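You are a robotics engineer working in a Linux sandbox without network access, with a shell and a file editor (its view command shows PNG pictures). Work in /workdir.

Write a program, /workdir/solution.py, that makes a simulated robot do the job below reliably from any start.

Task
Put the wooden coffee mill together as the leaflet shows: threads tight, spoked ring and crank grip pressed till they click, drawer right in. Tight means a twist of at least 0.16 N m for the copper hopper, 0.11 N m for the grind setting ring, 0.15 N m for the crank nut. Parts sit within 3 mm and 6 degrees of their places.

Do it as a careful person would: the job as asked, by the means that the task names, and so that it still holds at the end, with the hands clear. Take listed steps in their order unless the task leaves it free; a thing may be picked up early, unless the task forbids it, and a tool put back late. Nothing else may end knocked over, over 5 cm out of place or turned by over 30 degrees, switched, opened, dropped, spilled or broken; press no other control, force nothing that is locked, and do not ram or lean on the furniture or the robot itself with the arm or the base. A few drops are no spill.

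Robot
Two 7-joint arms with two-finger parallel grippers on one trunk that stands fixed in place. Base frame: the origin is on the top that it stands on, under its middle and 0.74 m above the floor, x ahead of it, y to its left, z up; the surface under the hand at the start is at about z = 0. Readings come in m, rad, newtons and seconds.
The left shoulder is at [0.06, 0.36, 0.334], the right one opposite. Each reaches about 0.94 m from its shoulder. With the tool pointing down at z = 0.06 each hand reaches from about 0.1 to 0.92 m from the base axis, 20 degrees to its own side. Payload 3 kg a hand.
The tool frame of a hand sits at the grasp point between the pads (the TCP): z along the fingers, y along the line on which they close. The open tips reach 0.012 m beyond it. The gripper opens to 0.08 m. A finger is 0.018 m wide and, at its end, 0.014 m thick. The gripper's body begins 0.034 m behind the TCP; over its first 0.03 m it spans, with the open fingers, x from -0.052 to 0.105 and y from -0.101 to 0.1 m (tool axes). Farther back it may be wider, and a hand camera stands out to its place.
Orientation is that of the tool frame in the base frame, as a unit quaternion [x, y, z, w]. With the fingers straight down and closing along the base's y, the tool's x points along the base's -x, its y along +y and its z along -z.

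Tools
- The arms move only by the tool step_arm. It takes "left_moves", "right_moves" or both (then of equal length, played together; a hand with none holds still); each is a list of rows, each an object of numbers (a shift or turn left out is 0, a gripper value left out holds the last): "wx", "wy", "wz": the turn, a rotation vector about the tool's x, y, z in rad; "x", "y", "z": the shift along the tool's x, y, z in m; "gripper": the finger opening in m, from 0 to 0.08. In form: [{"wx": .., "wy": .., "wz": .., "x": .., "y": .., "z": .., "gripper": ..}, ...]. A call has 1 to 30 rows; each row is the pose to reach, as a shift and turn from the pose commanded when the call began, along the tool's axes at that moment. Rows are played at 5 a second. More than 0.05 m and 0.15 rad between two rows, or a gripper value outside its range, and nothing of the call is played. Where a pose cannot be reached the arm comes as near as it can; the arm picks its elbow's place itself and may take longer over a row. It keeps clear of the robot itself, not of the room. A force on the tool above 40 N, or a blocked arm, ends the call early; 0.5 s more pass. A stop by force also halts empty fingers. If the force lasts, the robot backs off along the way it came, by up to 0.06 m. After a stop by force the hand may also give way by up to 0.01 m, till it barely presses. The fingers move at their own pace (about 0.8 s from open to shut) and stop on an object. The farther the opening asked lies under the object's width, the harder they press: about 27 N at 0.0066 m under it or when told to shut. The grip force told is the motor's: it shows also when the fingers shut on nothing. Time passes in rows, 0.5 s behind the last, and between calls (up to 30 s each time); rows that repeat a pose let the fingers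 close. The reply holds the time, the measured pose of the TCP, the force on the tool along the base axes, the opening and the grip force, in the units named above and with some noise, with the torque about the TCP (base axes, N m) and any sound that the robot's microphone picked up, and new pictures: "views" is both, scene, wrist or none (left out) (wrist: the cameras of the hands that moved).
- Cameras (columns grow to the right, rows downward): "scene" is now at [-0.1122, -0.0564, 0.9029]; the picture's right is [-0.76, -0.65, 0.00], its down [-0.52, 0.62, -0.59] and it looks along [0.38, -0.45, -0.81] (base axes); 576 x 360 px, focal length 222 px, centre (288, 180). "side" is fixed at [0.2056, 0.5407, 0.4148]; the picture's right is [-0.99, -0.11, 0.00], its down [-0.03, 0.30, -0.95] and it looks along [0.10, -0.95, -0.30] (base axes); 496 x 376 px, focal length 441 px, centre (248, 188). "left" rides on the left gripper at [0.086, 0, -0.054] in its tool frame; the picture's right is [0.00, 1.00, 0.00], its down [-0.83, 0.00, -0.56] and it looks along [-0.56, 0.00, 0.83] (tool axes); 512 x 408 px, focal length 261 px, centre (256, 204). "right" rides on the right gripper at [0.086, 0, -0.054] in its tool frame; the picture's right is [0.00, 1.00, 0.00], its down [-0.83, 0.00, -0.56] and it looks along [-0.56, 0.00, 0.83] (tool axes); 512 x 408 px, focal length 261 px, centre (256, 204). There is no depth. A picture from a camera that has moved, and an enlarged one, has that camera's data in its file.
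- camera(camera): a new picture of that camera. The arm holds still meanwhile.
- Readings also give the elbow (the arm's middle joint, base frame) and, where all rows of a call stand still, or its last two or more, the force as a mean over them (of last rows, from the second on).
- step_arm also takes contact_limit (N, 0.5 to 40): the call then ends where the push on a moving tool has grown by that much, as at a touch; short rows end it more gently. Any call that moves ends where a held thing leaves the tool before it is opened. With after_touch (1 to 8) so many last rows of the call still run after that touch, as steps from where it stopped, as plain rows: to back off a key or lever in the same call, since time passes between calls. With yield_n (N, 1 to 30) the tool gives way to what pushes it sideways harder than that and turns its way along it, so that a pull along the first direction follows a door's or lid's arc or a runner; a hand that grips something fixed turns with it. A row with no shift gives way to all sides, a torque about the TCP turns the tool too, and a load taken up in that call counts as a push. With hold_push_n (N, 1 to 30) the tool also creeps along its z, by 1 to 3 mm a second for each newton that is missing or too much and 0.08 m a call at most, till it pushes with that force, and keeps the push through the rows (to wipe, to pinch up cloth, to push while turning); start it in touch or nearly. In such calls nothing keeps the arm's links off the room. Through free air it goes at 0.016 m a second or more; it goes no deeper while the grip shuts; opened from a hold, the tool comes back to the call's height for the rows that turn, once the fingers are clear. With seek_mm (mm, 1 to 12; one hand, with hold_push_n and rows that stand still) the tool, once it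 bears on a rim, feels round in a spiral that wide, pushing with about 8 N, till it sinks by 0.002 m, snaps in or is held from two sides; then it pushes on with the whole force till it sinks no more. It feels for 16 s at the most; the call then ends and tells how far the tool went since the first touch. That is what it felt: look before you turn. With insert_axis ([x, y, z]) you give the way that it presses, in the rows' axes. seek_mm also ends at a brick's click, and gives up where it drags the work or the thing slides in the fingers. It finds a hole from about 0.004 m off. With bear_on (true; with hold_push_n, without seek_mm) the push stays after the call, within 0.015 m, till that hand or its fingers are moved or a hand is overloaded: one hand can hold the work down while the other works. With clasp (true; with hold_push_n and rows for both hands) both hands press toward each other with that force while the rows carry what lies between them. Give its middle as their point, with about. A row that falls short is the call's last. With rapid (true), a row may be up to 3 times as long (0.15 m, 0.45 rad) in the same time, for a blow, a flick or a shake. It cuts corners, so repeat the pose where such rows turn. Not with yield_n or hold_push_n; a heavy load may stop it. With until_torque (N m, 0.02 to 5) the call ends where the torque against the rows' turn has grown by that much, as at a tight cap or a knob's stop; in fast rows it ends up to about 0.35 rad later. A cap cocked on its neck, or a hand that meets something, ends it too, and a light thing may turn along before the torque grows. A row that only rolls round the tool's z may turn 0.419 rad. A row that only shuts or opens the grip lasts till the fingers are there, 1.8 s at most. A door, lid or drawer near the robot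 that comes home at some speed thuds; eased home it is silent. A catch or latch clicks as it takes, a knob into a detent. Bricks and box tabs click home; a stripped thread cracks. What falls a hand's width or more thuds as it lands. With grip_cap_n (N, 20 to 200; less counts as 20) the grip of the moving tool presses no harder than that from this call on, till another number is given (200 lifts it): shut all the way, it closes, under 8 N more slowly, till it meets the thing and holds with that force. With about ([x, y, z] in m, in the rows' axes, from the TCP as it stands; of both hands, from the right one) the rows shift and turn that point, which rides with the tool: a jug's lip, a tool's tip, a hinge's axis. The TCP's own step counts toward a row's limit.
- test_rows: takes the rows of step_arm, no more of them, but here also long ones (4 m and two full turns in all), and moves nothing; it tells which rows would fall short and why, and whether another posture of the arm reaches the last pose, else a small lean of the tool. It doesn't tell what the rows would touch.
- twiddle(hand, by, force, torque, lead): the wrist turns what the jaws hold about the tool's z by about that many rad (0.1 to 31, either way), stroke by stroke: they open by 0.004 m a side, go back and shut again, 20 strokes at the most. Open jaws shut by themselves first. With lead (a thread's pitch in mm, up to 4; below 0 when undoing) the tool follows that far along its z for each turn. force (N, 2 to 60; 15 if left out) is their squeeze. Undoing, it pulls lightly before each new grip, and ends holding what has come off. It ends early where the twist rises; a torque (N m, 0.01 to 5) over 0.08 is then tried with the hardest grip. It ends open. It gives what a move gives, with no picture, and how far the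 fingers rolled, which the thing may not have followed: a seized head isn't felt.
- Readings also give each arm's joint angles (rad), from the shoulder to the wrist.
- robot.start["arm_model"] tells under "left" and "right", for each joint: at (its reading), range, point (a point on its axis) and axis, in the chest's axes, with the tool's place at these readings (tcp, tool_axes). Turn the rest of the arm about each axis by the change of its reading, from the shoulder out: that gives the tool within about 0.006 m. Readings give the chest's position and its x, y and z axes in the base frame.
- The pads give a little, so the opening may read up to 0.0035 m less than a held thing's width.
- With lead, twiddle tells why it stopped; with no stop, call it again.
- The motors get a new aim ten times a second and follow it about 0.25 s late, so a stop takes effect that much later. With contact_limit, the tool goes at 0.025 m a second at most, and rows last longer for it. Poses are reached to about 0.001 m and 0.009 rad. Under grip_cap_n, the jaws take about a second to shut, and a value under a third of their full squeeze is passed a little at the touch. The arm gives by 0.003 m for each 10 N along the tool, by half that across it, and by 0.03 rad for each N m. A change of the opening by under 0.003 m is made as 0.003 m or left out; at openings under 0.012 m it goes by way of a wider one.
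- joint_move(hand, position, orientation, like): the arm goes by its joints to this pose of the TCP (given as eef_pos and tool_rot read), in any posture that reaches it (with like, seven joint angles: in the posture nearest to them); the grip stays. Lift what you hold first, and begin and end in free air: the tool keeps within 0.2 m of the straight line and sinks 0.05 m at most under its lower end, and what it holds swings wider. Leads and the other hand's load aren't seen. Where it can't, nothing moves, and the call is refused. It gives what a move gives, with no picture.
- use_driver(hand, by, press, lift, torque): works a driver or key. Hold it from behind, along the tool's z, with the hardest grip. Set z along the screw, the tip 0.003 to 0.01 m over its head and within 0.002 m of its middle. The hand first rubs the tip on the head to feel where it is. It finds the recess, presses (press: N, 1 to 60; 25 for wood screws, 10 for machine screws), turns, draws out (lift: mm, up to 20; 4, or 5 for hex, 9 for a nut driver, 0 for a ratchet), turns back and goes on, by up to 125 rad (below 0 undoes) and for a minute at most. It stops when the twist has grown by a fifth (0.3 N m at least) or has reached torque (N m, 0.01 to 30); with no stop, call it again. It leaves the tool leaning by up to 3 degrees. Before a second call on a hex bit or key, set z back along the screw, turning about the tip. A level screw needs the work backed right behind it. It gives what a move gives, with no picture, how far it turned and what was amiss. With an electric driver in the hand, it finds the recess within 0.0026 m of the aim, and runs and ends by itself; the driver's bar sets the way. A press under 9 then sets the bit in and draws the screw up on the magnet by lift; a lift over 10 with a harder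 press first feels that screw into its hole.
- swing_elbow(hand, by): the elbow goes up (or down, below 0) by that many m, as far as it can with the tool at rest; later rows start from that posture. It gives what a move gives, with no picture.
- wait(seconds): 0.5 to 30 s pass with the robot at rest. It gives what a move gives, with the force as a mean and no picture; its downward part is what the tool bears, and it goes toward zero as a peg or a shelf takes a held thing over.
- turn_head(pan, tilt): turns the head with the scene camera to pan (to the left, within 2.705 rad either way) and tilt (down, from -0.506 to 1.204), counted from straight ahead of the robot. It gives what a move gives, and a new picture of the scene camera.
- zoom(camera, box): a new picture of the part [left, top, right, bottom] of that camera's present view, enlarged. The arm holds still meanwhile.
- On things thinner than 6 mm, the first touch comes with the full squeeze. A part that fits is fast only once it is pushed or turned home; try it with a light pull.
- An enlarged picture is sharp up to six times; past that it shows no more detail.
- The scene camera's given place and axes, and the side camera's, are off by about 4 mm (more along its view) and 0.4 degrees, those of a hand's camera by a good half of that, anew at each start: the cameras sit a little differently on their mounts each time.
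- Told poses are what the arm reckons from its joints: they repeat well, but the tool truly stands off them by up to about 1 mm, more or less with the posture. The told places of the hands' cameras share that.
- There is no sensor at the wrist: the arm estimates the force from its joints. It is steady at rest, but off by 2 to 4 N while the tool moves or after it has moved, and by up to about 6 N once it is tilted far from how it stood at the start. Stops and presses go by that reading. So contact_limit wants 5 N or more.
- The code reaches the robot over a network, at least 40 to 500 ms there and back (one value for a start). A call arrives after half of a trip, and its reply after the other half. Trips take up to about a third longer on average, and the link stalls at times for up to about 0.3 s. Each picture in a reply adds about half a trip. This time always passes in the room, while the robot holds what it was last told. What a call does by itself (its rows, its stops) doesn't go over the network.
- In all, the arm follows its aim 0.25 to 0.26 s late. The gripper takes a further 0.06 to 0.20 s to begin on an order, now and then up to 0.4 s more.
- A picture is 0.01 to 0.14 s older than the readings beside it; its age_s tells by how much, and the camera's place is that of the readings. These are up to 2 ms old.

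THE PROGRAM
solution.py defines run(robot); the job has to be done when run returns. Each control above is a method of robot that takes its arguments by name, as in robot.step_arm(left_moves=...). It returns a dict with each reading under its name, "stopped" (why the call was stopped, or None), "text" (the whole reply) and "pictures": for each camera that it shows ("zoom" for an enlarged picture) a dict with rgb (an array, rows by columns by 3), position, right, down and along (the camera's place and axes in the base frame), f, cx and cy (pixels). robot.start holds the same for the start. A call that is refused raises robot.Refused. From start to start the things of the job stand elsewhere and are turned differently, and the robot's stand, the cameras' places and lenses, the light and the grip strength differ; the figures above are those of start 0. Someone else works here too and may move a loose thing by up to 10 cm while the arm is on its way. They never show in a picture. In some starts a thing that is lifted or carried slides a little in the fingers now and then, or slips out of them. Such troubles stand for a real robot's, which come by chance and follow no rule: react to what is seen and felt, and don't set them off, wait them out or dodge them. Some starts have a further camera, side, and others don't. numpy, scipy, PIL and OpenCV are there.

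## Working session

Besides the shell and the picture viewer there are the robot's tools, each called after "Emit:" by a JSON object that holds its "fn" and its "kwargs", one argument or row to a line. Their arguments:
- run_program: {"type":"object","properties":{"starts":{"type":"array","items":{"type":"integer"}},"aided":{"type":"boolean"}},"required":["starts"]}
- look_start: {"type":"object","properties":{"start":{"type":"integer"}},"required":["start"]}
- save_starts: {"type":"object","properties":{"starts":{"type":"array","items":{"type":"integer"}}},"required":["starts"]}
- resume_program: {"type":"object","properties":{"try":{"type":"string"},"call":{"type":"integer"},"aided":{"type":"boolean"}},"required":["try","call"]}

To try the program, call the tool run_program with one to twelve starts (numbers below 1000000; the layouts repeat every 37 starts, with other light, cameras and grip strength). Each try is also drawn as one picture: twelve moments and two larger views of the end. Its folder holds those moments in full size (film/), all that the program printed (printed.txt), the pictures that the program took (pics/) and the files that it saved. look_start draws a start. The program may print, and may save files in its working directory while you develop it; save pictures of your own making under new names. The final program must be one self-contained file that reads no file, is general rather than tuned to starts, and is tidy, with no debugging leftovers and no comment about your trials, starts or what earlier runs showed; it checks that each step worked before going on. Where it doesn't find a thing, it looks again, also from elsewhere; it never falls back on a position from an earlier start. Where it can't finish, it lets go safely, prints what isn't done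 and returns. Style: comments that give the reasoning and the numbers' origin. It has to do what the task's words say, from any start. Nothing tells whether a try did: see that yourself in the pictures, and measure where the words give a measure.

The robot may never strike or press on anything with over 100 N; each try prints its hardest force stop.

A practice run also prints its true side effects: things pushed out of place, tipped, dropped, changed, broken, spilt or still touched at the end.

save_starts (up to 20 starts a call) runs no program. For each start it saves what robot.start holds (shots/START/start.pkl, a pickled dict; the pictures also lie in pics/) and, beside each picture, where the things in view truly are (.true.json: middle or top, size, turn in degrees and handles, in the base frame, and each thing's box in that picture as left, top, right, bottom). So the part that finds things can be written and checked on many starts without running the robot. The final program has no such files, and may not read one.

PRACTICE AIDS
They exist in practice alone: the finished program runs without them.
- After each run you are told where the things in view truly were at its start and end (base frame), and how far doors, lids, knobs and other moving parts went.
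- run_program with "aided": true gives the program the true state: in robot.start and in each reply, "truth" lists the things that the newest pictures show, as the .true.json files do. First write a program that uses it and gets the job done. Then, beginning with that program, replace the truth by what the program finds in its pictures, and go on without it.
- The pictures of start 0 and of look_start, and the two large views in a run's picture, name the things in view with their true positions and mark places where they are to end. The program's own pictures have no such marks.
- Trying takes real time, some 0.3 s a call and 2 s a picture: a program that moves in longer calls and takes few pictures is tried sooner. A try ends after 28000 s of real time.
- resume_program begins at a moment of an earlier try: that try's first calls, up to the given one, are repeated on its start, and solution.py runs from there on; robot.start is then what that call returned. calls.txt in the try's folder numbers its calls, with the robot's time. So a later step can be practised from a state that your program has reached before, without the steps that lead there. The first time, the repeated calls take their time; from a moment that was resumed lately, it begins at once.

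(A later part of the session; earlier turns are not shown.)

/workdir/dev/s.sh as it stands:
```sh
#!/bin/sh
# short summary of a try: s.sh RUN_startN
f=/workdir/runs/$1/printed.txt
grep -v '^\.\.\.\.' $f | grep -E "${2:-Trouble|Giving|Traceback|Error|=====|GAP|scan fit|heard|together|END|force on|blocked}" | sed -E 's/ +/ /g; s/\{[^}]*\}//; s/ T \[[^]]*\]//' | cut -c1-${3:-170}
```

Emit:
{"fn": "run_program", "kwargs": {
  "starts": [8,22,24,5,20,0,7,13],
  "aided": true
}}

```text
start 8: the program ran to its end; ended at 2470 s after 1421 calls; force stops 0; side effects: none; picture: runs/037_start8/film.png
truly, at the start (base frame, m): wooden coffee mill middle [0.419, -0.117, 0.04], turned -86.0 degrees; grounds drawer middle [0.246, -0.372, 0.022], turned 53.0 degrees; ring burr middle [0.27, -0.203, 0.01], turned -18.0 degrees; burr shaft middle [0.457, -0.237, 0.066], turned -95.0 degrees; crank spacer middle [0.23, 0.072, 0.004], turned -58.0 degrees; mill crank middle [0.228, 0.003, 0.012], turned 163.0 degrees; copper hopper middle [0.48, 0.011, 0.028], turned 89.0 degrees; spoked bearing ring middle [0.455, 0.115, 0.01], turned -80.0 degrees; grind setting ring middle [0.384, 0.002, 0.01], turned 77.0 degrees; crank nut middle [0.248, -0.139, 0.009], turned 110.0 degrees; crank grip middle [0.294, 0.088, 0.014], turned 117.0 degrees; shaft holder middle [0.454, -0.272, 0.014], turned -95.0 degrees; leaflet middle [0.624, -0.12, 0.133], turned -90.0 degrees; leaflet middle [0.624, 0.435, 0.133], turned -90.0 degrees; mesh filter middle [0.44, 0.25, 0.032], turned -90.0 degrees; walnut post middle [0.475, 0.43, 0.074], turned -90.0 degrees
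truly, at the end (base frame, m): wooden coffee mill middle [0.421, -0.118, 0.04], turned -91.0 degrees; grounds drawer middle [0.4, -0.117, 0.032], turned -91.0 degrees; ring burr middle [0.422, -0.118, 0.08], turned -48.0 degrees; burr shaft middle [0.422, -0.118, 0.121], turned -79.0 degrees; bronze bush middle [0.422, -0.119, 0.138], turned 22.0 degrees; crank spacer middle [0.23, 0.072, 0.004], turned -58.0 degrees; mill crank middle [0.228, 0.003, 0.012], turned 163.0 degrees; copper hopper middle [0.421, -0.118, 0.097], turned -16.0 degrees; spoked bearing ring middle [0.422, -0.118, 0.131], turned -14.0 degrees; grind setting ring middle [0.398, 0.001, 0.01], turned 84.0 degrees; crank nut middle [0.376, 0.08, 0.009], turned 151.0 degrees; crank grip middle [0.294, 0.088, 0.014], turned 117.0 degrees
g 1.2 side l
[1389]   guide [ 0.46 -0.48  0.  ]
[1391] step_arm l {'contact_limit': 7.0} [ 421.4 -123.9  181.2] F [-0.5, 0.1, 2.9] T [0.1, 0.09, -0.03] w 37.0 | stopped in row 6 (left hand): touch
[1392] step_arm l {'contact_limit': 7.0} [ 421.5 -123.9  181.2] F [0.5, -0.2, 2.9] T [0.16, 0.19, -0.03] w 37.0 | stopped in row 7 (left hand): touch
[1394] step_arm l {'contact_limit': 7.0} [ 420.9 -124.3  181.5] F [0.3, 0.9, 1.7] T [0.17, 0.17, -0.1] w 37.0 | stopped in row 8 (left hand): touch
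[1395] step_arm l {'contact_limit': 7.0} [ 420.7 -124.5  181.5] F [0.8, 1.8, 1.8] T [0.15, 0.17, -0.1] w 37.0 | stopped in row 5 (left hand): touch
[1397] step_arm l {'contact_limit': 7.0} [ 420.  -124.   181.4] F [1.6, -0.3, 2.6] T [0.07, 0.14, -0.02] w 37.0 | stopped in row 7 (left hand): touch
[1398] step_arm l {'contact_limit': 7.0} [ 419.9 -123.9  181.4] F [1.4, 0.4, 2.1] T [0.0, 0.1, -0.06] w 37.0 | stopped in row 7 (left hand): touch
Giving up: the grind setting ring does not go down to its place. Not done: grind setting ring, crank spacer, crank, crank nut, crank grip
[1410] END real 4153
........................................................................................................................................................................................................................................................................................................................................................................................................................................................................................................................................................................................................................................................................................................................................................................................................................................................................................................................................................................................................................................................................................................................................................................................................................................................................................................................................................................................................................................................

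start 22: the program ran to its end; ended at 2480 s after 1218 calls; force stops 0; side effects: none; picture: runs/037_start22/film.png
truly, at the start (base frame, m): wooden coffee mill middle [0.433, -0.108, 0.04], turned -176.0 degrees; grounds drawer middle [0.23, -0.233, 0.022], turned 46.0 degrees; ring burr middle [0.344, -0.285, 0.01], turned -87.0 degrees; burr shaft middle [0.463, -0.285, 0.066], turned -101.0 degrees; bronze bush middle [0.274, -0.132, 0.012], turned 144.0 degrees; crank spacer middle [0.333, 0.063, 0.004], turned -87.0 degrees; mill crank middle [0.184, -0.043, 0.012], turned -148.0 degrees; copper hopper middle [0.402, 0.025, 0.028], turned 168.0 degrees; spoked bearing ring middle [0.429, 0.132, 0.01], turned 95.0 degrees; grind setting ring middle [0.276, -0.054, 0.01], turned -159.0 degrees; crank nut middle [0.259, 0.142, 0.009], turned 57.0 degrees; crank grip middle [0.243, 0.023, 0.014], turned -124.0 degrees; leaflet middle [0.624, -0.12, 0.133], turned -90.0 degrees; shaft holder middle [0.457, -0.32, 0.014], turned -101.0 degrees; mesh filter middle [0.44, 0.25, 0.032], turned -90.0 degrees
truly, at the end (base frame, m): wooden coffee mill middle [0.434, -0.112, 0.04], turned 180.0 degrees; grounds drawer middle [0.434, -0.091, 0.032], turned 180.0 degrees; ring burr middle [0.433, -0.112, 0.08], turned -47.0 degrees; burr shaft middle [0.433, -0.112, 0.121], turned 168.0 degrees; bronze bush middle [0.433, -0.112, 0.136], turned -57.0 degrees; crank spacer middle [0.434, -0.112, 0.156], turned 173.0 degrees; mill crank middle [0.188, -0.055, 0.012], turned -150.0 degrees; copper hopper middle [0.434, -0.112, 0.097], turned 100.0 degrees; spoked bearing ring middle [0.434, -0.112, 0.13], turned 173.0 degrees; grind setting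 ring middle [0.434, -0.112, 0.142], turned -17.0 degrees; crank nut middle [0.259, 0.142, 0.009], turned 57.0 degrees; crank grip middle [0.246, 0.025, 0.014], turned -111.0 degrees
6 tilt 0.0 share 0.82 ERR [ 1.9 -2.5] along 2.8 side l
[1178]   guide [-0.13  0.01  0.  ]
[1180] step_arm l {'contact_limit': 7.0} [ 435.3 -114.5  196.3] F [1.0, 2.4, 0.6] T [0.01, 0.05, 0.08] w 17.8 | stopped in row 12 (left hand): touch
[1181] step_arm l {'contact_limit': 7.0} [ 435.3 -114.3  196.3] F [0.7, 1.4, 2.1] T [0.12, 0.0, 0.0] w 17.8 | stopped in row 7 (left hand): touch
[1183] step_arm l {'contact_limit': 7.0} [ 435.7 -115.1  196.4] F [1.2, 0.8, 0.1] T [0.21, -0.12, -0.08] w 17.8 | stopped in row 10 (left hand): touch
[1184] step_arm l {'contact_limit': 7.0} [ 436.2 -115.3  196.4] F [0.6, -1.2, -0.4] T [0.4, -0.09, -0.09] w 17.8 | stopped in row 7 (left hand): touch
[1186] step_arm l {'contact_limit': 7.0} [ 433.6 -113.4  184. ] F [0.7, 1.7, 1.0] T [0.03, 0.16, -0.15] w 17.8 | stopped in row 24 (left hand): touch
[1187] step_arm l {'contact_limit': 7.0} [ 433.4 -113.5  184. ] F [0.6, 1.4, -0.6] T [0.04, 0.03, -0.11] w 17.8 | stopped in row 7 (left hand): touch
Giving up: the crank does not go down to its place. Not done: crank, crank nut, crank grip
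[1199] END real 4257
........................................................................................................................................................................................................................................................................................................................................................................................................................................................................................................................................................................................................................................................................................................................................................................................................................................................................................................................................................................................................................................................................................................................................................................................................................................................................................................................................................................................................................................................

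start 24: the program ran to its end; ended at 2500 s after 988 calls; force stops 0; side effects: none; picture: runs/037_start24/film.png
truly, at the start (base frame, m): wooden coffee mill middle [0.408, -0.133, 0.04], turned -89.0 degrees; grounds drawer middle [0.359, -0.439, 0.022], turned 71.0 degrees; ring burr middle [0.186, -0.191, 0.01], turned -43.0 degrees; burr shaft middle [0.437, -0.256, 0.066], turned -99.0 degrees; bronze bush middle [0.336, -0.262, 0.012], turned -137.0 degrees; crank spacer middle [0.352, -0.284, 0.004], turned 89.0 degrees; mill crank middle [0.177, -0.123, 0.012], turned -14.0 degrees; copper hopper middle [0.246, -0.03, 0.028], turned 104.0 degrees; spoked bearing ring middle [0.37, 0.124, 0.01], turned -90.0 degrees; grind setting ring middle [0.403, -0.02, 0.01], turned 113.0 degrees; crank nut middle [0.213, 0.114, 0.009], turned -134.0 degrees; crank grip middle [0.288, 0.066, 0.014], turned -67.0 degrees; leaflet middle [0.605, -0.146, 0.133], turned -92.0 degrees; shaft holder middle [0.431, -0.291, 0.014], turned -99.0 degrees; mesh filter middle [0.44, 0.25, 0.032], turned -90.0 degrees; leaflet middle [0.624, 0.435, 0.133], turned -90.0 degrees
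truly, at the end (base frame, m): wooden coffee mill middle [0.41, -0.132, 0.04], turned -93.0 degrees; grounds drawer middle [0.389, -0.13, 0.032], turned -93.0 degrees; ring burr middle [0.411, -0.132, 0.08], turned -97.0 degrees; burr shaft middle [0.41, -0.132, 0.121], turned 167.0 degrees; bronze bush middle [0.411, -0.132, 0.136], turned -101.0 degrees; crank spacer middle [0.411, -0.132, 0.156], turned -26.0 degrees; mill crank middle [0.408, -0.168, 0.172], turned -94.0 degrees; copper hopper middle [0.41, -0.132, 0.097], turned 118.0 degrees; spoked bearing ring middle [0.41, -0.132, 0.13], turned -61.0 degrees; grind setting ring middle [0.41, -0.132, 0.142], turned -111.0 degrees; crank nut middle [0.41, -0.132, 0.181], turned 1.0 degrees; crank grip middle [0.405, -0.204, 0.189], turned -68.0 degrees
R [0.1 2.1] along 1.8 side r
[938]   fit163 crank at [ 410.21 -129.89  160.69] yaw 116.2 tilt 0.0 share 0.82 ERR [0.3 1.4] along 1.1 side r
[938]   guide [ 0.07  0.04 -0.  ]
[940]   landed crank grip [-62.39 -35.37 171.54]
[942] ===== press_grip crank grip t 2396 real 3891
[947]   fit164 mill at [ 410.34 -131.28   -0.53] yaw -93.6 tilt 0.0 share 0.83 ERR [0.3 0.7] along -0.7 side l
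[949] step_arm l {'grip_cap_n': 24} [380.6 -64.6 184.4] F [1.0, 3.1, -1.4] T [0.1, -0.27, 0.36] w 46.5 | heard: snap
[951] ===== aim_crank crank grip t 2425 real 3933
[955]   fit165 mill at [ 411.81 -131.15   -0.49] yaw -93.7 tilt 0.0 share 0.85 ERR [1.8 0.9] along 1.8 side r
[956]   fit166 crank at [ 411.48 -130.8   160.59] yaw 115.2 tilt 1.2 share 0.92 
[959]   fit167 mill at [ 411.37 -131.79   -0.5 ] yaw -93.6 tilt 0.0 share 0.87 ERR [1.4 0.2] along 1.3 side r
[969]   fit168 mill at [ 411.12 -132.29   -0.68] yaw -93.7 tilt 0.0 share 0.86 ERR [ 1.1 -0.3] along 1.1 side l
[970]   fit169 crank at [ 411.   -132.57  160.35] yaw -94.7 tilt 0.9 share 0.89 
The coffee mill is put together.
[973] END real 4043
........................................................................................................................................................................................................................................................................................................................................................................................................................................................................................................................................................................................................................................................................................................................................................................................................................................................................................................................................................................................................................................................................................................................................................................................................................................................................................................................................................................................................................................................

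start 5: the program ran to its end; ended at 437 s after 214 calls; force stops 0; side effects: none; picture: runs/037_start5/film.png
truly, at the start (base frame, m): wooden coffee mill middle [0.43, -0.422, 0.04], turned -81.0 degrees; grounds drawer middle [0.197, -0.573, 0.022], turned -70.0 degrees; ring burr middle [0.158, -0.451, 0.01], turned 66.0 degrees; burr shaft middle [0.365, -0.546, 0.066], turned -81.0 degrees; bronze bush middle [0.333, -0.607, 0.012], turned 2.0 degrees; crank spacer middle [0.27, -0.198, 0.004], turned 86.0 degrees; mill crank middle [0.22, -0.3, 0.012], turned 121.0 degrees; copper hopper middle [0.445, -0.247, 0.028], turned -96.0 degrees; spoked bearing ring middle [0.454, -0.161, 0.01], turned 22.0 degrees; grind setting ring middle [0.334, -0.253, 0.01], turned 102.0 degrees; crank nut middle [0.456, -0.55, 0.009], turned -44.0 degrees; crank grip middle [0.223, -0.133, 0.014], turned 118.0 degrees; mesh filter middle [0.44, -0.05, 0.032], turned -90.0 degrees; shaft holder middle [0.37, -0.58, 0.014], turned -81.0 degrees; walnut post middle [0.475, 0.13, 0.074], turned -90.0 degrees; leaflet middle [0.624, -0.42, 0.133], turned -90.0 degrees
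truly, at the end (base frame, m): wooden coffee mill middle [0.433, -0.422, 0.04], turned -81.0 degrees; grounds drawer middle [0.412, -0.425, 0.032], turned -81.0 degrees; ring burr middle [0.158, -0.451, 0.01], turned 66.0 degrees; burr shaft middle [0.365, -0.546, 0.066], turned -81.0 degrees; bronze bush middle [0.333, -0.607, 0.012], turned 2.0 degrees; crank spacer middle [0.27, -0.198, 0.004], turned 86.0 degrees; mill crank middle [0.22, -0.3, 0.012], turned 121.0 degrees; copper hopper middle [0.445, -0.247, 0.028], turned -96.0 degrees; spoked bearing ring middle [0.454, -0.161, 0.01], turned 22.0 degrees; grind setting ring middle [0.334, -0.253, 0.01], turned 102.0 degrees; crank nut middle [0.456, -0.55, 0.009], turned -44.0 degrees; crank grip middle [0.223, -0.133, 0.014], turned 118.0 degrees; shaft holder middle [0.37, -0.58, 0.014], turned -81.0 degrees; leaflet middle [0.624, -0.42, 0.133], turned -90.0 degrees
ing ['ring burr'] 8s
[169] scan fit031 right burr 0.00 | missing ['ring burr'] 0s
[177] scan fit032 left burr 0.64 | missing ['ring burr'] 0s
[182] scan fit033 right burr 0.00 | missing ['ring burr'] 0s
[186] scan fit034 right burr 0.00 | missing ['ring burr'] 0s
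[193] scan fit035 left burr 0.00 | missing ['ring burr'] 0s
[197] scan fit036 left burr 0.00 | missing ['ring burr'] 0s
[205] scan fit037 right burr 0.00 | missing ['ring burr'] 0s
[208] scan fit038 right burr 0.00 | missing ['ring burr'] 0s
Traceback (most recent call last):
  File "solution.py", line 1846, in search_table
    unseen = unseen[cell.blocks().distance(unseen) > 0.009]
                    ~~~~~~~~~~~~~~~~~~~~~~^^^^^^^^
  File "solution.py", line 135, in distance
    return self.distances(points).min(-1)
           ~~~~~~~~~~~~~~^^^^^^^^
  File "solution.py", line 132, in distances
    return np.hypot(side, out[..., 2]).reshape(points.shape[:-1] + (-1,))
           ~~~~~~~~~~~~~~~~~~~~~~~~~~~~~~~~~~~^^^^^^^^^^^^^^^^^^^^^^^^^^^
ValueError: cannot reshape array of size 0 into shape (0,newaxis)
[208] END real 606
........................................................................................................................................................................................................................................................................................................................................................................................................................................................................................................................................................................................................................................................................................................................................................................................................................................................................................................................................................................................................................................................................................................................................................................................................................................................................................................................................................................................................................................................

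start 20: the program ran to its end; ended at 1125 s after 513 calls; force stops 0; side effects: none; picture: runs/037_start20/film.png
truly, at the start (base frame, m): wooden coffee mill middle [0.403, -0.216, 0.04], turned -5.0 degrees; grounds drawer middle [0.229, -0.491, 0.022], turned -15.0 degrees; ring burr middle [0.079, -0.143, 0.01], turned 104.0 degrees; burr shaft middle [0.368, -0.364, 0.066], turned -98.0 degrees; bronze bush middle [0.479, -0.479, 0.012], turned 177.0 degrees; crank spacer middle [0.412, -0.052, 0.004], turned 179.0 degrees; mill crank middle [0.234, -0.08, 0.012], turned -26.0 degrees; copper hopper middle [0.24, -0.201, 0.028], turned -40.0 degrees; spoked bearing ring middle [0.484, 0.051, 0.01], turned 128.0 degrees; grind setting ring middle [0.354, -0.087, 0.01], turned -109.0 degrees; crank nut middle [0.408, 0.02, 0.009], turned -129.0 degrees; crank grip middle [0.248, -0.012, 0.014], turned -81.0 degrees; shaft holder middle [0.363, -0.399, 0.014], turned -98.0 degrees; mesh filter middle [0.44, 0.15, 0.032], turned -90.0 degrees; leaflet middle [0.624, -0.22, 0.133], turned -90.0 degrees; teal dripper middle [0.31, 0.139, 0.033], turned -90.0 degrees
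truly, at the end (base frame, m): wooden coffee mill middle [0.404, -0.215, 0.04], turned -72.0 degrees; grounds drawer middle [0.384, -0.222, 0.032], turned -72.0 degrees; ring burr middle [0.405, -0.214, 0.08], turned 108.0 degrees; burr shaft middle [0.463, -0.381, 0.009], turned 47.0 degrees; bronze bush middle [0.479, -0.479, 0.012], turned 177.0 degrees; crank spacer middle [0.412, -0.052, 0.004], turned 179.0 degrees; mill crank middle [0.234, -0.08, 0.012], turned -26.0 degrees; copper hopper middle [0.434, -0.56, 0.028], turned -40.0 degrees; spoked bearing ring middle [0.484, 0.051, 0.01], turned 128.0 degrees; grind setting ring middle [0.354, -0.087, 0.01], turned -109.0 degrees; crank nut middle [0.408, 0.02, 0.009], turned -129.0 degrees; crank grip middle [0.248, -0.012, 0.014], turned -81.0 degrees
69]   move burr shaft None [ 0.41 -0.34] -> None 0.1s
Trouble: no hand can take the burr shaft to its place. Trying again.
[471] plan burr shaft None uses [('r', 0.5), ('l', 0.7), ('r', 0.5)] 5.3s
[471]   move burr shaft None [ 0.41 -0.34] -> None 0.1s
Trouble: no hand can take the burr shaft to its place. Trying again.
[488]   fit079 mill at [ 405.44 -214.8    -1.37] yaw -72.3 tilt 0.0 share 0.88 ERR [1.4 0.2] along 1.5 side s
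[488] scan fit080 None holde 0.95 shaft 0.48 t96 hoppe 0.87 ring 0.78 crank 0.82 ring 0.88 grip 0.83 t84 nut 0.91 bush 0.85 space 0.79 | missing ['burr shaft', 'crank grip', 'bronze bush'] 26s
[493] scan fit081 left shaft 0.77 t96 grip 0.00 bush 0.83 | missing ['crank grip'] 11s
[499] scan fit082 right grip 0.84 t84 | missing [] 5s
[499] plan burr shaft None uses [('r', 0.5), ('l', 0.7), ('r', 0.5)] 6.3s
[499]   move burr shaft None [ 0.41 -0.34] -> None 0.1s
Giving up: no hand can take the burr shaft to its place. Not done: burr shaft, copper hopper, spoked ring, bronze bush, grind setting ring, crank spacer, crank, crank nut, crank grip
[503] END real 1436
........................................................................................................................................................................................................................................................................................................................................................................................................................................................................................................................................................................................................................................................................................................................................................................................................................................................................................................................................................................................................................................................................................................................................................................................................................................................................................................................................................................................................................................................

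start 0: the program ran to its end; ended at 548 s after 250 calls; force stops 0; side effects: none; picture: runs/037_start0/film.png
truly, at the start (base frame, m): wooden coffee mill middle [0.427, -0.314, 0.04], turned -98.0 degrees; grounds drawer middle [0.175, -0.478, 0.022], turned -62.0 degrees; ring burr middle [0.532, -0.629, 0.01], turned -7.0 degrees; burr shaft middle [0.438, -0.449, 0.066], turned -88.0 degrees; bronze bush middle [0.4, -0.494, 0.009], turned 92.0 degrees; crank spacer middle [0.272, -0.29, 0.004], turned -151.0 degrees; mill crank middle [0.198, -0.234, 0.012], turned -168.0 degrees; copper hopper middle [0.269, -0.365, 0.028], turned -86.0 degrees; spoked bearing ring middle [0.42, -0.132, 0.01], turned -140.0 degrees; grind setting ring middle [0.342, -0.205, 0.01], turned -88.0 degrees; crank nut middle [0.584, -0.047, 0.009], turned 166.0 degrees; crank grip middle [0.217, -0.172, 0.014], turned -129.0 degrees; shaft holder middle [0.44, -0.484, 0.014], turned -88.0 degrees; leaflet middle [0.614, -0.315, 0.133], turned -90.0 degrees; mesh filter middle [0.44, 0.05, 0.032], turned -90.0 degrees; teal dripper middle [0.31, 0.039, 0.033], turned -90.0 degrees
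truly, at the end (base frame, m): wooden coffee mill middle [0.427, -0.314, 0.04], turned -98.0 degrees; grounds drawer middle [0.175, -0.478, 0.022], turned -62.0 degrees; ring burr middle [0.532, -0.629, 0.01], turned -7.0 degrees; burr shaft middle [0.438, -0.449, 0.066], turned -88.0 degrees; bronze bush middle [0.4, -0.494, 0.009], turned 92.0 degrees; crank spacer middle [0.272, -0.29, 0.004], turned -151.0 degrees; mill crank middle [0.198, -0.234, 0.012], turned -168.0 degrees; copper hopper middle [0.269, -0.365, 0.028], turned -86.0 degrees; spoked bearing ring middle [0.42, -0.132, 0.01], turned -140.0 degrees; grind setting ring middle [0.342, -0.205, 0.01], turned -88.0 degrees; crank nut middle [0.584, -0.047, 0.009], turned 166.0 degrees; crank grip middle [0.217, -0.172, 0.014], turned -129.0 degrees
an fit026 None holde 0.85 drawe 0.40 shaft 0.84 hoppe 0.87 ring 0.87 crank 0.85 burr 0.82 ring 0.86 grip 0.86 t84 nut 0.85 bush 0.69 t79 space 0.80 | missing ['drawer', 'crank grip', 'bronze bush'] 25s
[192] scan fit027 left drawe 0.00 grip 0.87 t84 bush 0.00 | missing ['drawer', 'bronze bush'] 4s
[200] scan fit028 right drawe 0.00 bush 0.75 t79 | missing ['drawer'] 7s
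[204] scan fit029 right drawe 0.00 | missing ['drawer'] 2s
[210] scan fit030 left drawe 0.80 | missing [] 2s
[210] plan drawer None uses [('l', 6.3), ('l', 6.6), ('l', 6.0)] 5.8s
[210]   move drawer right cost 5.6+1.7 w74 pitch -15 in way [] [ 0.17 -0.48] -> [ 0.17 -0.05] 1.7s
[218] step_arm r {} [ 204.7 -487.8  108.7] F [1.0, -0.7, -1.0] T [0.18, 0.14, -0.06] w 80.1 | right hand out of reach, approached as far as the arm can: row 3 (row 3: the arm would meet the robot's body; short by 0.025 m and 0.087 rad)
Giving up: the right arm was stopped on its way. Not done: drawer, ring burr, burr shaft, copper hopper, spoked ring, bronze bush, grind setting ring, crank spacer, crank, crank nut, crank grip
[223] END real 806
........................................................................................................................................................................................................................................................................................................................................................................................................................................................................................................................................................................................................................................................................................................................................................................................................................................................................................................................................................................................................................................................................................................................................................................................................................................................................................................................................................................................................................................................

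start 7: the program ran to its end; ended at 128 s after 75 calls; force stops 0; side effects: none; picture: runs/037_start7/film.png
truly, at the start (base frame, m): wooden coffee mill middle [0.377, -0.12, 0.04], turned -100.0 degrees; grounds drawer middle [0.252, -0.293, 0.022], turned -40.0 degrees; ring burr middle [0.115, -0.228, 0.01], turned -132.0 degrees; burr shaft middle [0.431, -0.287, 0.066], turned -90.0 degrees; bronze bush middle [0.374, -0.417, 0.012], turned 106.0 degrees; crank spacer middle [0.172, -0.133, 0.004], turned -176.0 degrees; mill crank middle [0.244, -0.157, 0.012], turned -71.0 degrees; copper hopper middle [0.413, 0.015, 0.028], turned -45.0 degrees; spoked bearing ring middle [0.466, 0.127, 0.01], turned -81.0 degrees; grind setting ring middle [0.254, -0.007, 0.01], turned 98.0 degrees; crank nut middle [0.269, 0.101, 0.009], turned -17.0 degrees; crank grip middle [0.108, -0.019, 0.014], turned 137.0 degrees; shaft holder middle [0.431, -0.322, 0.014], turned -90.0 degrees; leaflet middle [0.624, -0.12, 0.133], turned -90.0 degrees
truly, at the end (base frame, m): wooden coffee mill middle [0.377, -0.12, 0.04], turned -100.0 degrees; grounds drawer middle [0.252, -0.293, 0.022], turned -40.0 degrees; ring burr middle [0.115, -0.228, 0.01], turned -132.0 degrees; burr shaft middle [0.431, -0.287, 0.066], turned -90.0 degrees; bronze bush middle [0.374, -0.417, 0.012], turned 106.0 degrees; crank spacer middle [0.172, -0.133, 0.004], turned -176.0 degrees; mill crank middle [0.244, -0.157, 0.012], turned -71.0 degrees; copper hopper middle [0.413, 0.015, 0.028], turned -45.0 degrees; spoked bearing ring middle [0.466, 0.127, 0.01], turned -81.0 degrees; grind setting ring middle [0.254, -0.007, 0.01], turned 98.0 degrees; crank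 nut middle [0.269, 0.101, 0.009], turned -17.0 degrees; crank grip middle [0.108, -0.019, 0.014], turned 137.0 degrees; mesh filter middle [0.44, 0.25, 0.032], turned -90.0 degrees; teal dripper middle [0.31, 0.239, 0.033], turned -90.0 degrees; walnut post middle [0.475, 0.43, 0.074], turned -90.0 degrees; leaflet middle [0.624, 0.435, 0.133], turned -90.0 degrees
t nut 0.00 | missing ['crank nut'] 0s
[42] scan fit008 right nut 0.00 | missing ['crank nut'] 0s
[48] scan fit009 left nut 0.00 | missing ['crank nut'] 0s
[51] scan fit010 left nut 0.00 | missing ['crank nut'] 0s
[54] scan fit011 left nut 0.00 | missing ['crank nut'] 0s
[61] scan fit012 right nut 0.00 | missing ['crank nut'] 0s
[67] scan fit013 right nut 0.00 | missing ['crank nut'] 0s
[71] scan fit014 right nut 0.00 | missing ['crank nut'] 0s
[74] scan fit015 right nut 0.00 | missing ['crank nut'] 0s
Traceback (most recent call last):
  File "solution.py", line 1846, in search_table
    unseen = unseen[cell.blocks().distance(unseen) > 0.009]
                    ~~~~~~~~~~~~~~~~~~~~~~^^^^^^^^
  File "solution.py", line 135, in distance
    return self.distances(points).min(-1)
           ~~~~~~~~~~~~~~^^^^^^^^
  File "solution.py", line 132, in distances
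    return np.hypot(side, out[..., 2]).reshape(points.shape[:-1] + (-1,))
           ~~~~~~~~~~~~~~~~~~~~~~~~~~~~~~~~~~~^^^^^^^^^^^^^^^^^^^^^^^^^^^
ValueError: cannot reshape array of size 0 into shape (0,newaxis)
[74] END real 250
........................................................................................................................................................................................................................................................................................................................................................................................................................................................................................................................................................................................................................................................................................................................................................................................................................................................................................................................................................................................................................................................................................................................................................................................................................................................................................................................................................................................................................................................

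start 13: the program ran to its end; ended at 1060 s after 504 calls; force stops 1, the hardest at 40 N; side effects: none; picture: runs/037_start13/film.png
truly, at the start (base frame, m): wooden coffee mill middle [0.427, -0.416, 0.04], turned -87.0 degrees; grounds drawer middle [0.096, -0.571, 0.022], turned 110.0 degrees; ring burr middle [0.226, -0.571, 0.01], turned 165.0 degrees; burr shaft middle [0.461, -0.542, 0.066], turned -118.0 degrees; bronze bush middle [0.207, -0.479, 0.012], turned 120.0 degrees; crank spacer middle [0.299, -0.505, 0.004], turned -154.0 degrees; mill crank middle [0.305, -0.301, 0.012], turned 69.0 degrees; copper hopper middle [0.216, -0.325, 0.028], turned 118.0 degrees; spoked bearing ring middle [0.41, -0.169, 0.01], turned -174.0 degrees; grind setting ring middle [0.409, -0.295, 0.01], turned -147.0 degrees; crank nut middle [0.13, -0.445, 0.009], turned 68.0 degrees; crank grip middle [0.214, -0.174, 0.014], turned 85.0 degrees; mesh filter middle [0.44, -0.05, 0.032], turned -90.0 degrees; walnut post middle [0.475, 0.13, 0.074], turned -90.0 degrees; leaflet middle [0.624, 0.135, 0.133], turned -90.0 degrees; teal dripper middle [0.31, -0.061, 0.033], turned -90.0 degrees
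truly, at the end (base frame, m): wooden coffee mill middle [0.432, -0.415, 0.04], turned -96.0 degrees; grounds drawer middle [0.411, -0.414, 0.032], turned -96.0 degrees; ring burr middle [0.432, -0.415, 0.08], turned -11.0 degrees; burr shaft middle [0.432, -0.416, 0.121], turned -95.0 degrees; bronze bush middle [0.432, -0.416, 0.136], turned -172.0 degrees; crank spacer middle [0.432, -0.416, 0.157], turned 70.0 degrees; mill crank middle [0.428, -0.452, 0.169], turned -96.0 degrees; copper hopper middle [0.432, -0.415, 0.097], turned 71.0 degrees; spoked bearing ring middle [0.432, -0.415, 0.13], turned 174.0 degrees; grind setting ring middle [0.432, -0.415, 0.142], turned 141.0 degrees; crank nut middle [0.13, -0.445, 0.009], turned 68.0 degrees; crank grip middle [0.214, -0.174, 0.014], turned 85.0 degrees
4, -0.18] w 79.9 | right hand out of reach, approached as far as the arm can: row 1 (row 1: the arm would meet the robot's body; short by 0.017 m and 0.035 rad)
Trouble: the right arm was stopped on its way. Trying again.
[445]   fit066 mill at [ 433.47 -416.19   -1.05] yaw -95.4 tilt 0.0 share 0.89 ERR [ 1.5 -1.2] along 1.5 side s
[445] scan fit067 None holde 0.91 grip 0.69 t84 nut 0.00 | missing ['crank grip', 'crank nut'] 6s
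[450] scan fit068 left grip 0.78 t84 nut 0.00 | missing ['crank nut'] 5s
[458] scan fit069 right nut 0.00 | missing ['crank nut'] 0s
[466] scan fit070 left nut 0.80 | missing [] 0s
[466] plan crank nut None uses [('r', 0.6)] 0.2s
[466]   move crank nut right cost 4.3+2.5 w24 pitch 55 in way [] [ 0.13 -0.45] -> [ 0.46 -0.25] 1.9s
[474] step_arm r {} [ 145.8 -456.7  105.8] F [-2.7, -4.0, 1.6] T [0.1, -0.24, -0.7] w 79.9 | right hand out of reach, approached as far as the arm can: row 2 (row 2: the arm would meet the robot's body; short by 0.017 m and 0.035 rad)
Giving up: the right arm was stopped on its way. Not done: crank nut, crank grip
[478] END real 1264
........................................................................................................................................................................................................................................................................................................................................................................................................................................................................................................................................................................................................................................................................................................................................................................................................................................................................................................................................................................................................................................................................................................................................................................................................................................................................................................................................................................................................................................................
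```

```bash
cd /workdir; for s in 8 22 24 13 20; do echo "== $s"; grep -E "calibrated" runs/037_start$s/printed.txt | sed -E 's/ +/ /g'; done; for s in 8 22; do echo "== $s"; dev/s.sh 037_start$s "=====|Trouble|GAP|heard|plan |landed" 150; done
```

```text
== 8
[17] calibrated left [ 0.26 1.04 -0.27] [-0.43 -0.43 -1.64] share 0.98
[20] calibrated right [-2.9 -1.43 -1.65] [1.19 0.07 4.44] share 1.00
== 22
[16] calibrated left [0.05 0.1 0.34] [ 0.91 0.22 -0.65] share 0.98
[19] calibrated right [0.95 0.82 2.31] [0.26 0.05 0.85] share 1.00
== 24
[16] calibrated left [ 0.04 -1.56 -2.58] [ 0.71 -2.25 -5.3 ] share 0.94
[19] calibrated right [-1.08 1.08 -0.88] [ 0.33 -1.45 -1.37] share 0.99
== 13
[17] calibrated left [1.49 2.34 2.78] [-0.55 0.79 -2.2 ] share 1.00
[20] calibrated right [-0.74 -0.22 2. ] [0.2 1.21 3.49] share 0.95
== 20
[18] calibrated left [ 0.87 -0.24 0.69] [0.46 0.24 0.89] share 0.96
[21] calibrated right [-0.43 -0.91 3.37] [ 1.21 -1.53 -0.35] share 0.95
== 8
[0] ===== survey t 0 real 1
[39] ===== start_drawer drawer t 72 real 198
[39] plan drawer left cost 7.7+4.1 w4 pitch 15 in way ['crank nut'] uses [('l', 4.1), ('l', 4.3), ('l', 4.3)] 3.1s
[53] plan drawer left cost 5.2+1.6 w4 pitch 15 in way [] uses [('l', 1.6), ('l', 1.8), ('l', 1.8)] 3.7s
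[75] ===== push_drawer drawer t 139 real 287
[94] GAP drawer -0.9
[94] ===== put_on ring burr t 177 real 333
[94] plan ring burr left cost 2.3+1.4 w42 pitch 0 in way [] uses [('r', 0.9), ('l', 1.4)] 5.3s
Trouble: the ring burr does not go down to its place. Trying again.
[200] plan ring burr left cost 2.2+1.8 w42 pitch 0 in way [] uses [('r', 1.6), ('l', 1.8)] 4.8s
Trouble: the ring burr does not go down to its place. Trying again.
[325] plan ring burr left cost 2.6+1.7 w42 pitch 0 in way [] uses [('r', 1.1), ('l', 1.7)] 1.8s
[342] landed ring burr [-0.11 -0.4 69.92]
[344] ===== put_on burr shaft t 589 real 785
[344] plan burr shaft right cost 1.9+1.4 w8 pitch 0 in way [] uses [('r', 1.4)] 0.4s
[361] landed burr shaft [ 0.04 0.48 58.87]
[363] ===== screw_on copper hopper t 625 real 815
[363] plan copper hopper right cost 2.4+1.1 w59 pitch 40 in way [] uses [('r', 1.1)] 0.5s
[389] landed copper hopper [-0.95 -1.11 74.34]
[441] GAP copper hopper -0.3
[441] ===== snap_ring_in spoked ring t 822 real 1039
[441] plan spoked ring left cost 2.6+1.6 w23 pitch 35 in way [] uses [('r', 1.4), ('l', 1.6)] 2.0s
Trouble: the spoked ring does not go down to its place. Trying again.
[546] plan spoked ring right cost 2.5+0.9 w23 pitch 35 in way [] uses [('r', 0.9)] 0.5s
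[564] landed spoked ring [ 0.04 0.24 121.88]
[567] step_arm r  [ 420.8 -116.7 146.7] F [-5.9, -1.9, 21.1] w 21.3 | heard: snap
[569] ===== put_on bronze bush t 1060 real 1318
[569] plan bronze bush right cost 2.2+0.8 w20 pitch 20 in way [] uses [('r', 0.8), ('l', 1.5), ('r', 2.1)] 1.0s
[589] landed bronze bush [ 0.11 0.06 126.17]
[591] ===== screw_on grind setting ring t 1102 real 1363
[591] plan grind setting ring left cost 2.3+1.6 w40 pitch 0 in way [] uses [('l', 1.6), ('r', 2.1)] 1.0s
Trouble: the grind setting ring does not go down to its place. Trying again.
[703] plan grind setting ring left cost 2.3+1.6 w40 pitch 0 in way [] uses [('l', 1.6), ('r', 2.3)] 0.4s
Trouble: the grind setting ring does not go down to its place. Trying again.
[830] plan grind setting ring left cost 2.1+1.6 w40 pitch 0 in way [] uses [('l', 1.6), ('r', 2.3)] 0.7s
Trouble: the grind setting ring does not go down to its place. Trying again.
[942] plan grind setting ring left cost 2.3+1.6 w40 pitch 0 in way [] uses [('l', 1.6), ('r', 2.3)] 0.4s
Trouble: the grind setting ring does not go down to its place. Trying again.
[1066] plan grind setting ring left cost 2.1+1.6 w40 pitch 0 in way [] uses [('l', 1.6), ('r', 2.3)] 0.4s
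[1128] step_arm l  [ 421.3 -123.8 175. ] F [-0.2, 3.8, 0.9] w 37.4 | heard: pop / stopped in row 5 (left hand): touch
Trouble: the grind setting ring does not go down to its place. Trying again.
[1177] plan grind setting ring left cost 2.3+1.6 w40 pitch 0 in way [] uses [('l', 1.6), ('r', 2.3)] 0.6s
Trouble: the grind setting ring does not go down to its place. Trying again.
[1302] plan grind setting ring left cost 2.2+1.6 w40 pitch 0 in way [] uses [('l', 1.6), ('r', 2.3)] 0.5s
== 22
[0] ===== survey t 0 real 0
[35] ===== start_drawer drawer t 72 real 195
[35] plan drawer left cost 4.2+3.0 w74 pitch -15 in way ['copper hopper'] uses [('l', 3.0), ('r', 3.2), ('l', 3.5)] 2.3s
Trouble: the fingers did not close on the copper hopper. Trying again.
[49] plan drawer left cost 4.7+3.2 w74 pitch -15 in way ['copper hopper'] uses [('r', 3.1), ('l', 3.2), ('r', 3.1)] 6.3s
Trouble: the copper hopper is not where it was. Trying again.
[75] plan drawer left cost 2.8+1.6 w74 pitch 15 in way [] uses [('r', 1.6), ('l', 1.6), ('l', 1.7)] 1.5s
[97] ===== push_drawer drawer t 201 real 390
[116] GAP drawer -0.1
[116] ===== put_on ring burr t 240 real 423
[116] plan ring burr left cost 2.2+1.0 w42 pitch 0 in way [] uses [('l', 1.0), ('r', 2.1)] 2.4s
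[130] landed ring burr [-0.12 -0.13 70.01]
[132] ===== put_on burr shaft t 273 real 451
[132] plan burr shaft right cost 1.4+0.9 w8 pitch 0 in way [] uses [('r', 0.9)] 0.7s
[150] landed burr shaft [-0.88 0.29 58.58]
[152] ===== screw_on copper hopper t 314 real 488
[152] plan copper hopper right cost 2.3+1.2 w59 pitch 40 in way [] uses [('r', 1.2)] 1.0s
[167] landed copper hopper [ 0.29 -0.05 73.78]
[215] GAP copper hopper -0.3
[215] ===== snap_ring_in spoked ring t 476 real 671
[215] plan spoked ring right cost 2.0+0.8 w23 pitch 35 in way [] uses [('r', 0.8)] 0.6s
[229] landed spoked ring [ -0.43 0.13 122.16]
[233] step_arm r  [ 433.1 -111.7 147.3] F [-4.7, -5.4, 22.3] w 21.8 | heard: snap
[235] ===== put_on bronze bush t 518 real 716
[235] plan bronze bush left cost 2.6+1.7 w20 pitch 0 in way [] uses [('l', 1.7), ('r', 1.8)] 4.1s
[334] landed bronze bush [ 0.16 -2.52 125.35]
[336] ===== screw_on grind setting ring t 715 real 974
[336] plan grind setting ring left cost 2.3+1.2 w40 pitch 0 in way [] uses [('l', 1.2), ('r', 1.8)] 0.8s
[401] landed grind setting ring [ -0.56 -1.85 137.81]
[413] GAP grind setting ring -0.2
[413] ===== put_on crank spacer t 961 real 1256
[413] plan crank spacer right cost 2.5+1.4 w20 pitch 20 in way [] uses [('r', 1.4)] 0.4s
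[431] landed crank spacer [ -0.54 -0.07 152.31]
[433] ===== put_on crank t 1003 real 1293
[437] plan crank left cost 1.9+1.0 w18 pitch 0 in way [] uses [('l', 1.0), ('r', 1.7)] 0.2s
Trouble: the crank does not go down to its place. Trying again.
[554] plan crank left cost 2.2+1.2 w18 pitch 0 in way [] uses [('l', 1.2), ('r', 1.4)] 0.3s
Trouble: the crank does not go down to its place. Trying again.
[690] plan crank left cost 2.2+1.3 w18 pitch 0 in way [] uses [('r', 1.3), ('l', 1.3)] 0.3s
Trouble: the crank does not go down to its place. Trying again.
[807] plan crank left cost 2.2+1.3 w18 pitch 0 in way [] uses [('l', 1.3), ('r', 1.3)] 0.3s
Trouble: the crank does not go down to its place. Trying again.
[939] plan crank left cost 2.2+1.3 w18 pitch 0 in way [] uses [('r', 1.3), ('l', 1.3)] 0.3s
Trouble: the crank does not go down to its place. Trying again.
[1057] plan crank right cost 2.6+1.2 w18 pitch 20 in way [] uses [('r', 1.3), ('l', 1.3), ('r', 1.2)] 0.4s
Trouble: the crank is not where it was. Trying again.
[1088] plan crank left cost 2.2+1.3 w18 pitch 0 in way [] uses [('r', 1.2), ('l', 1.3)] 0.3s
```

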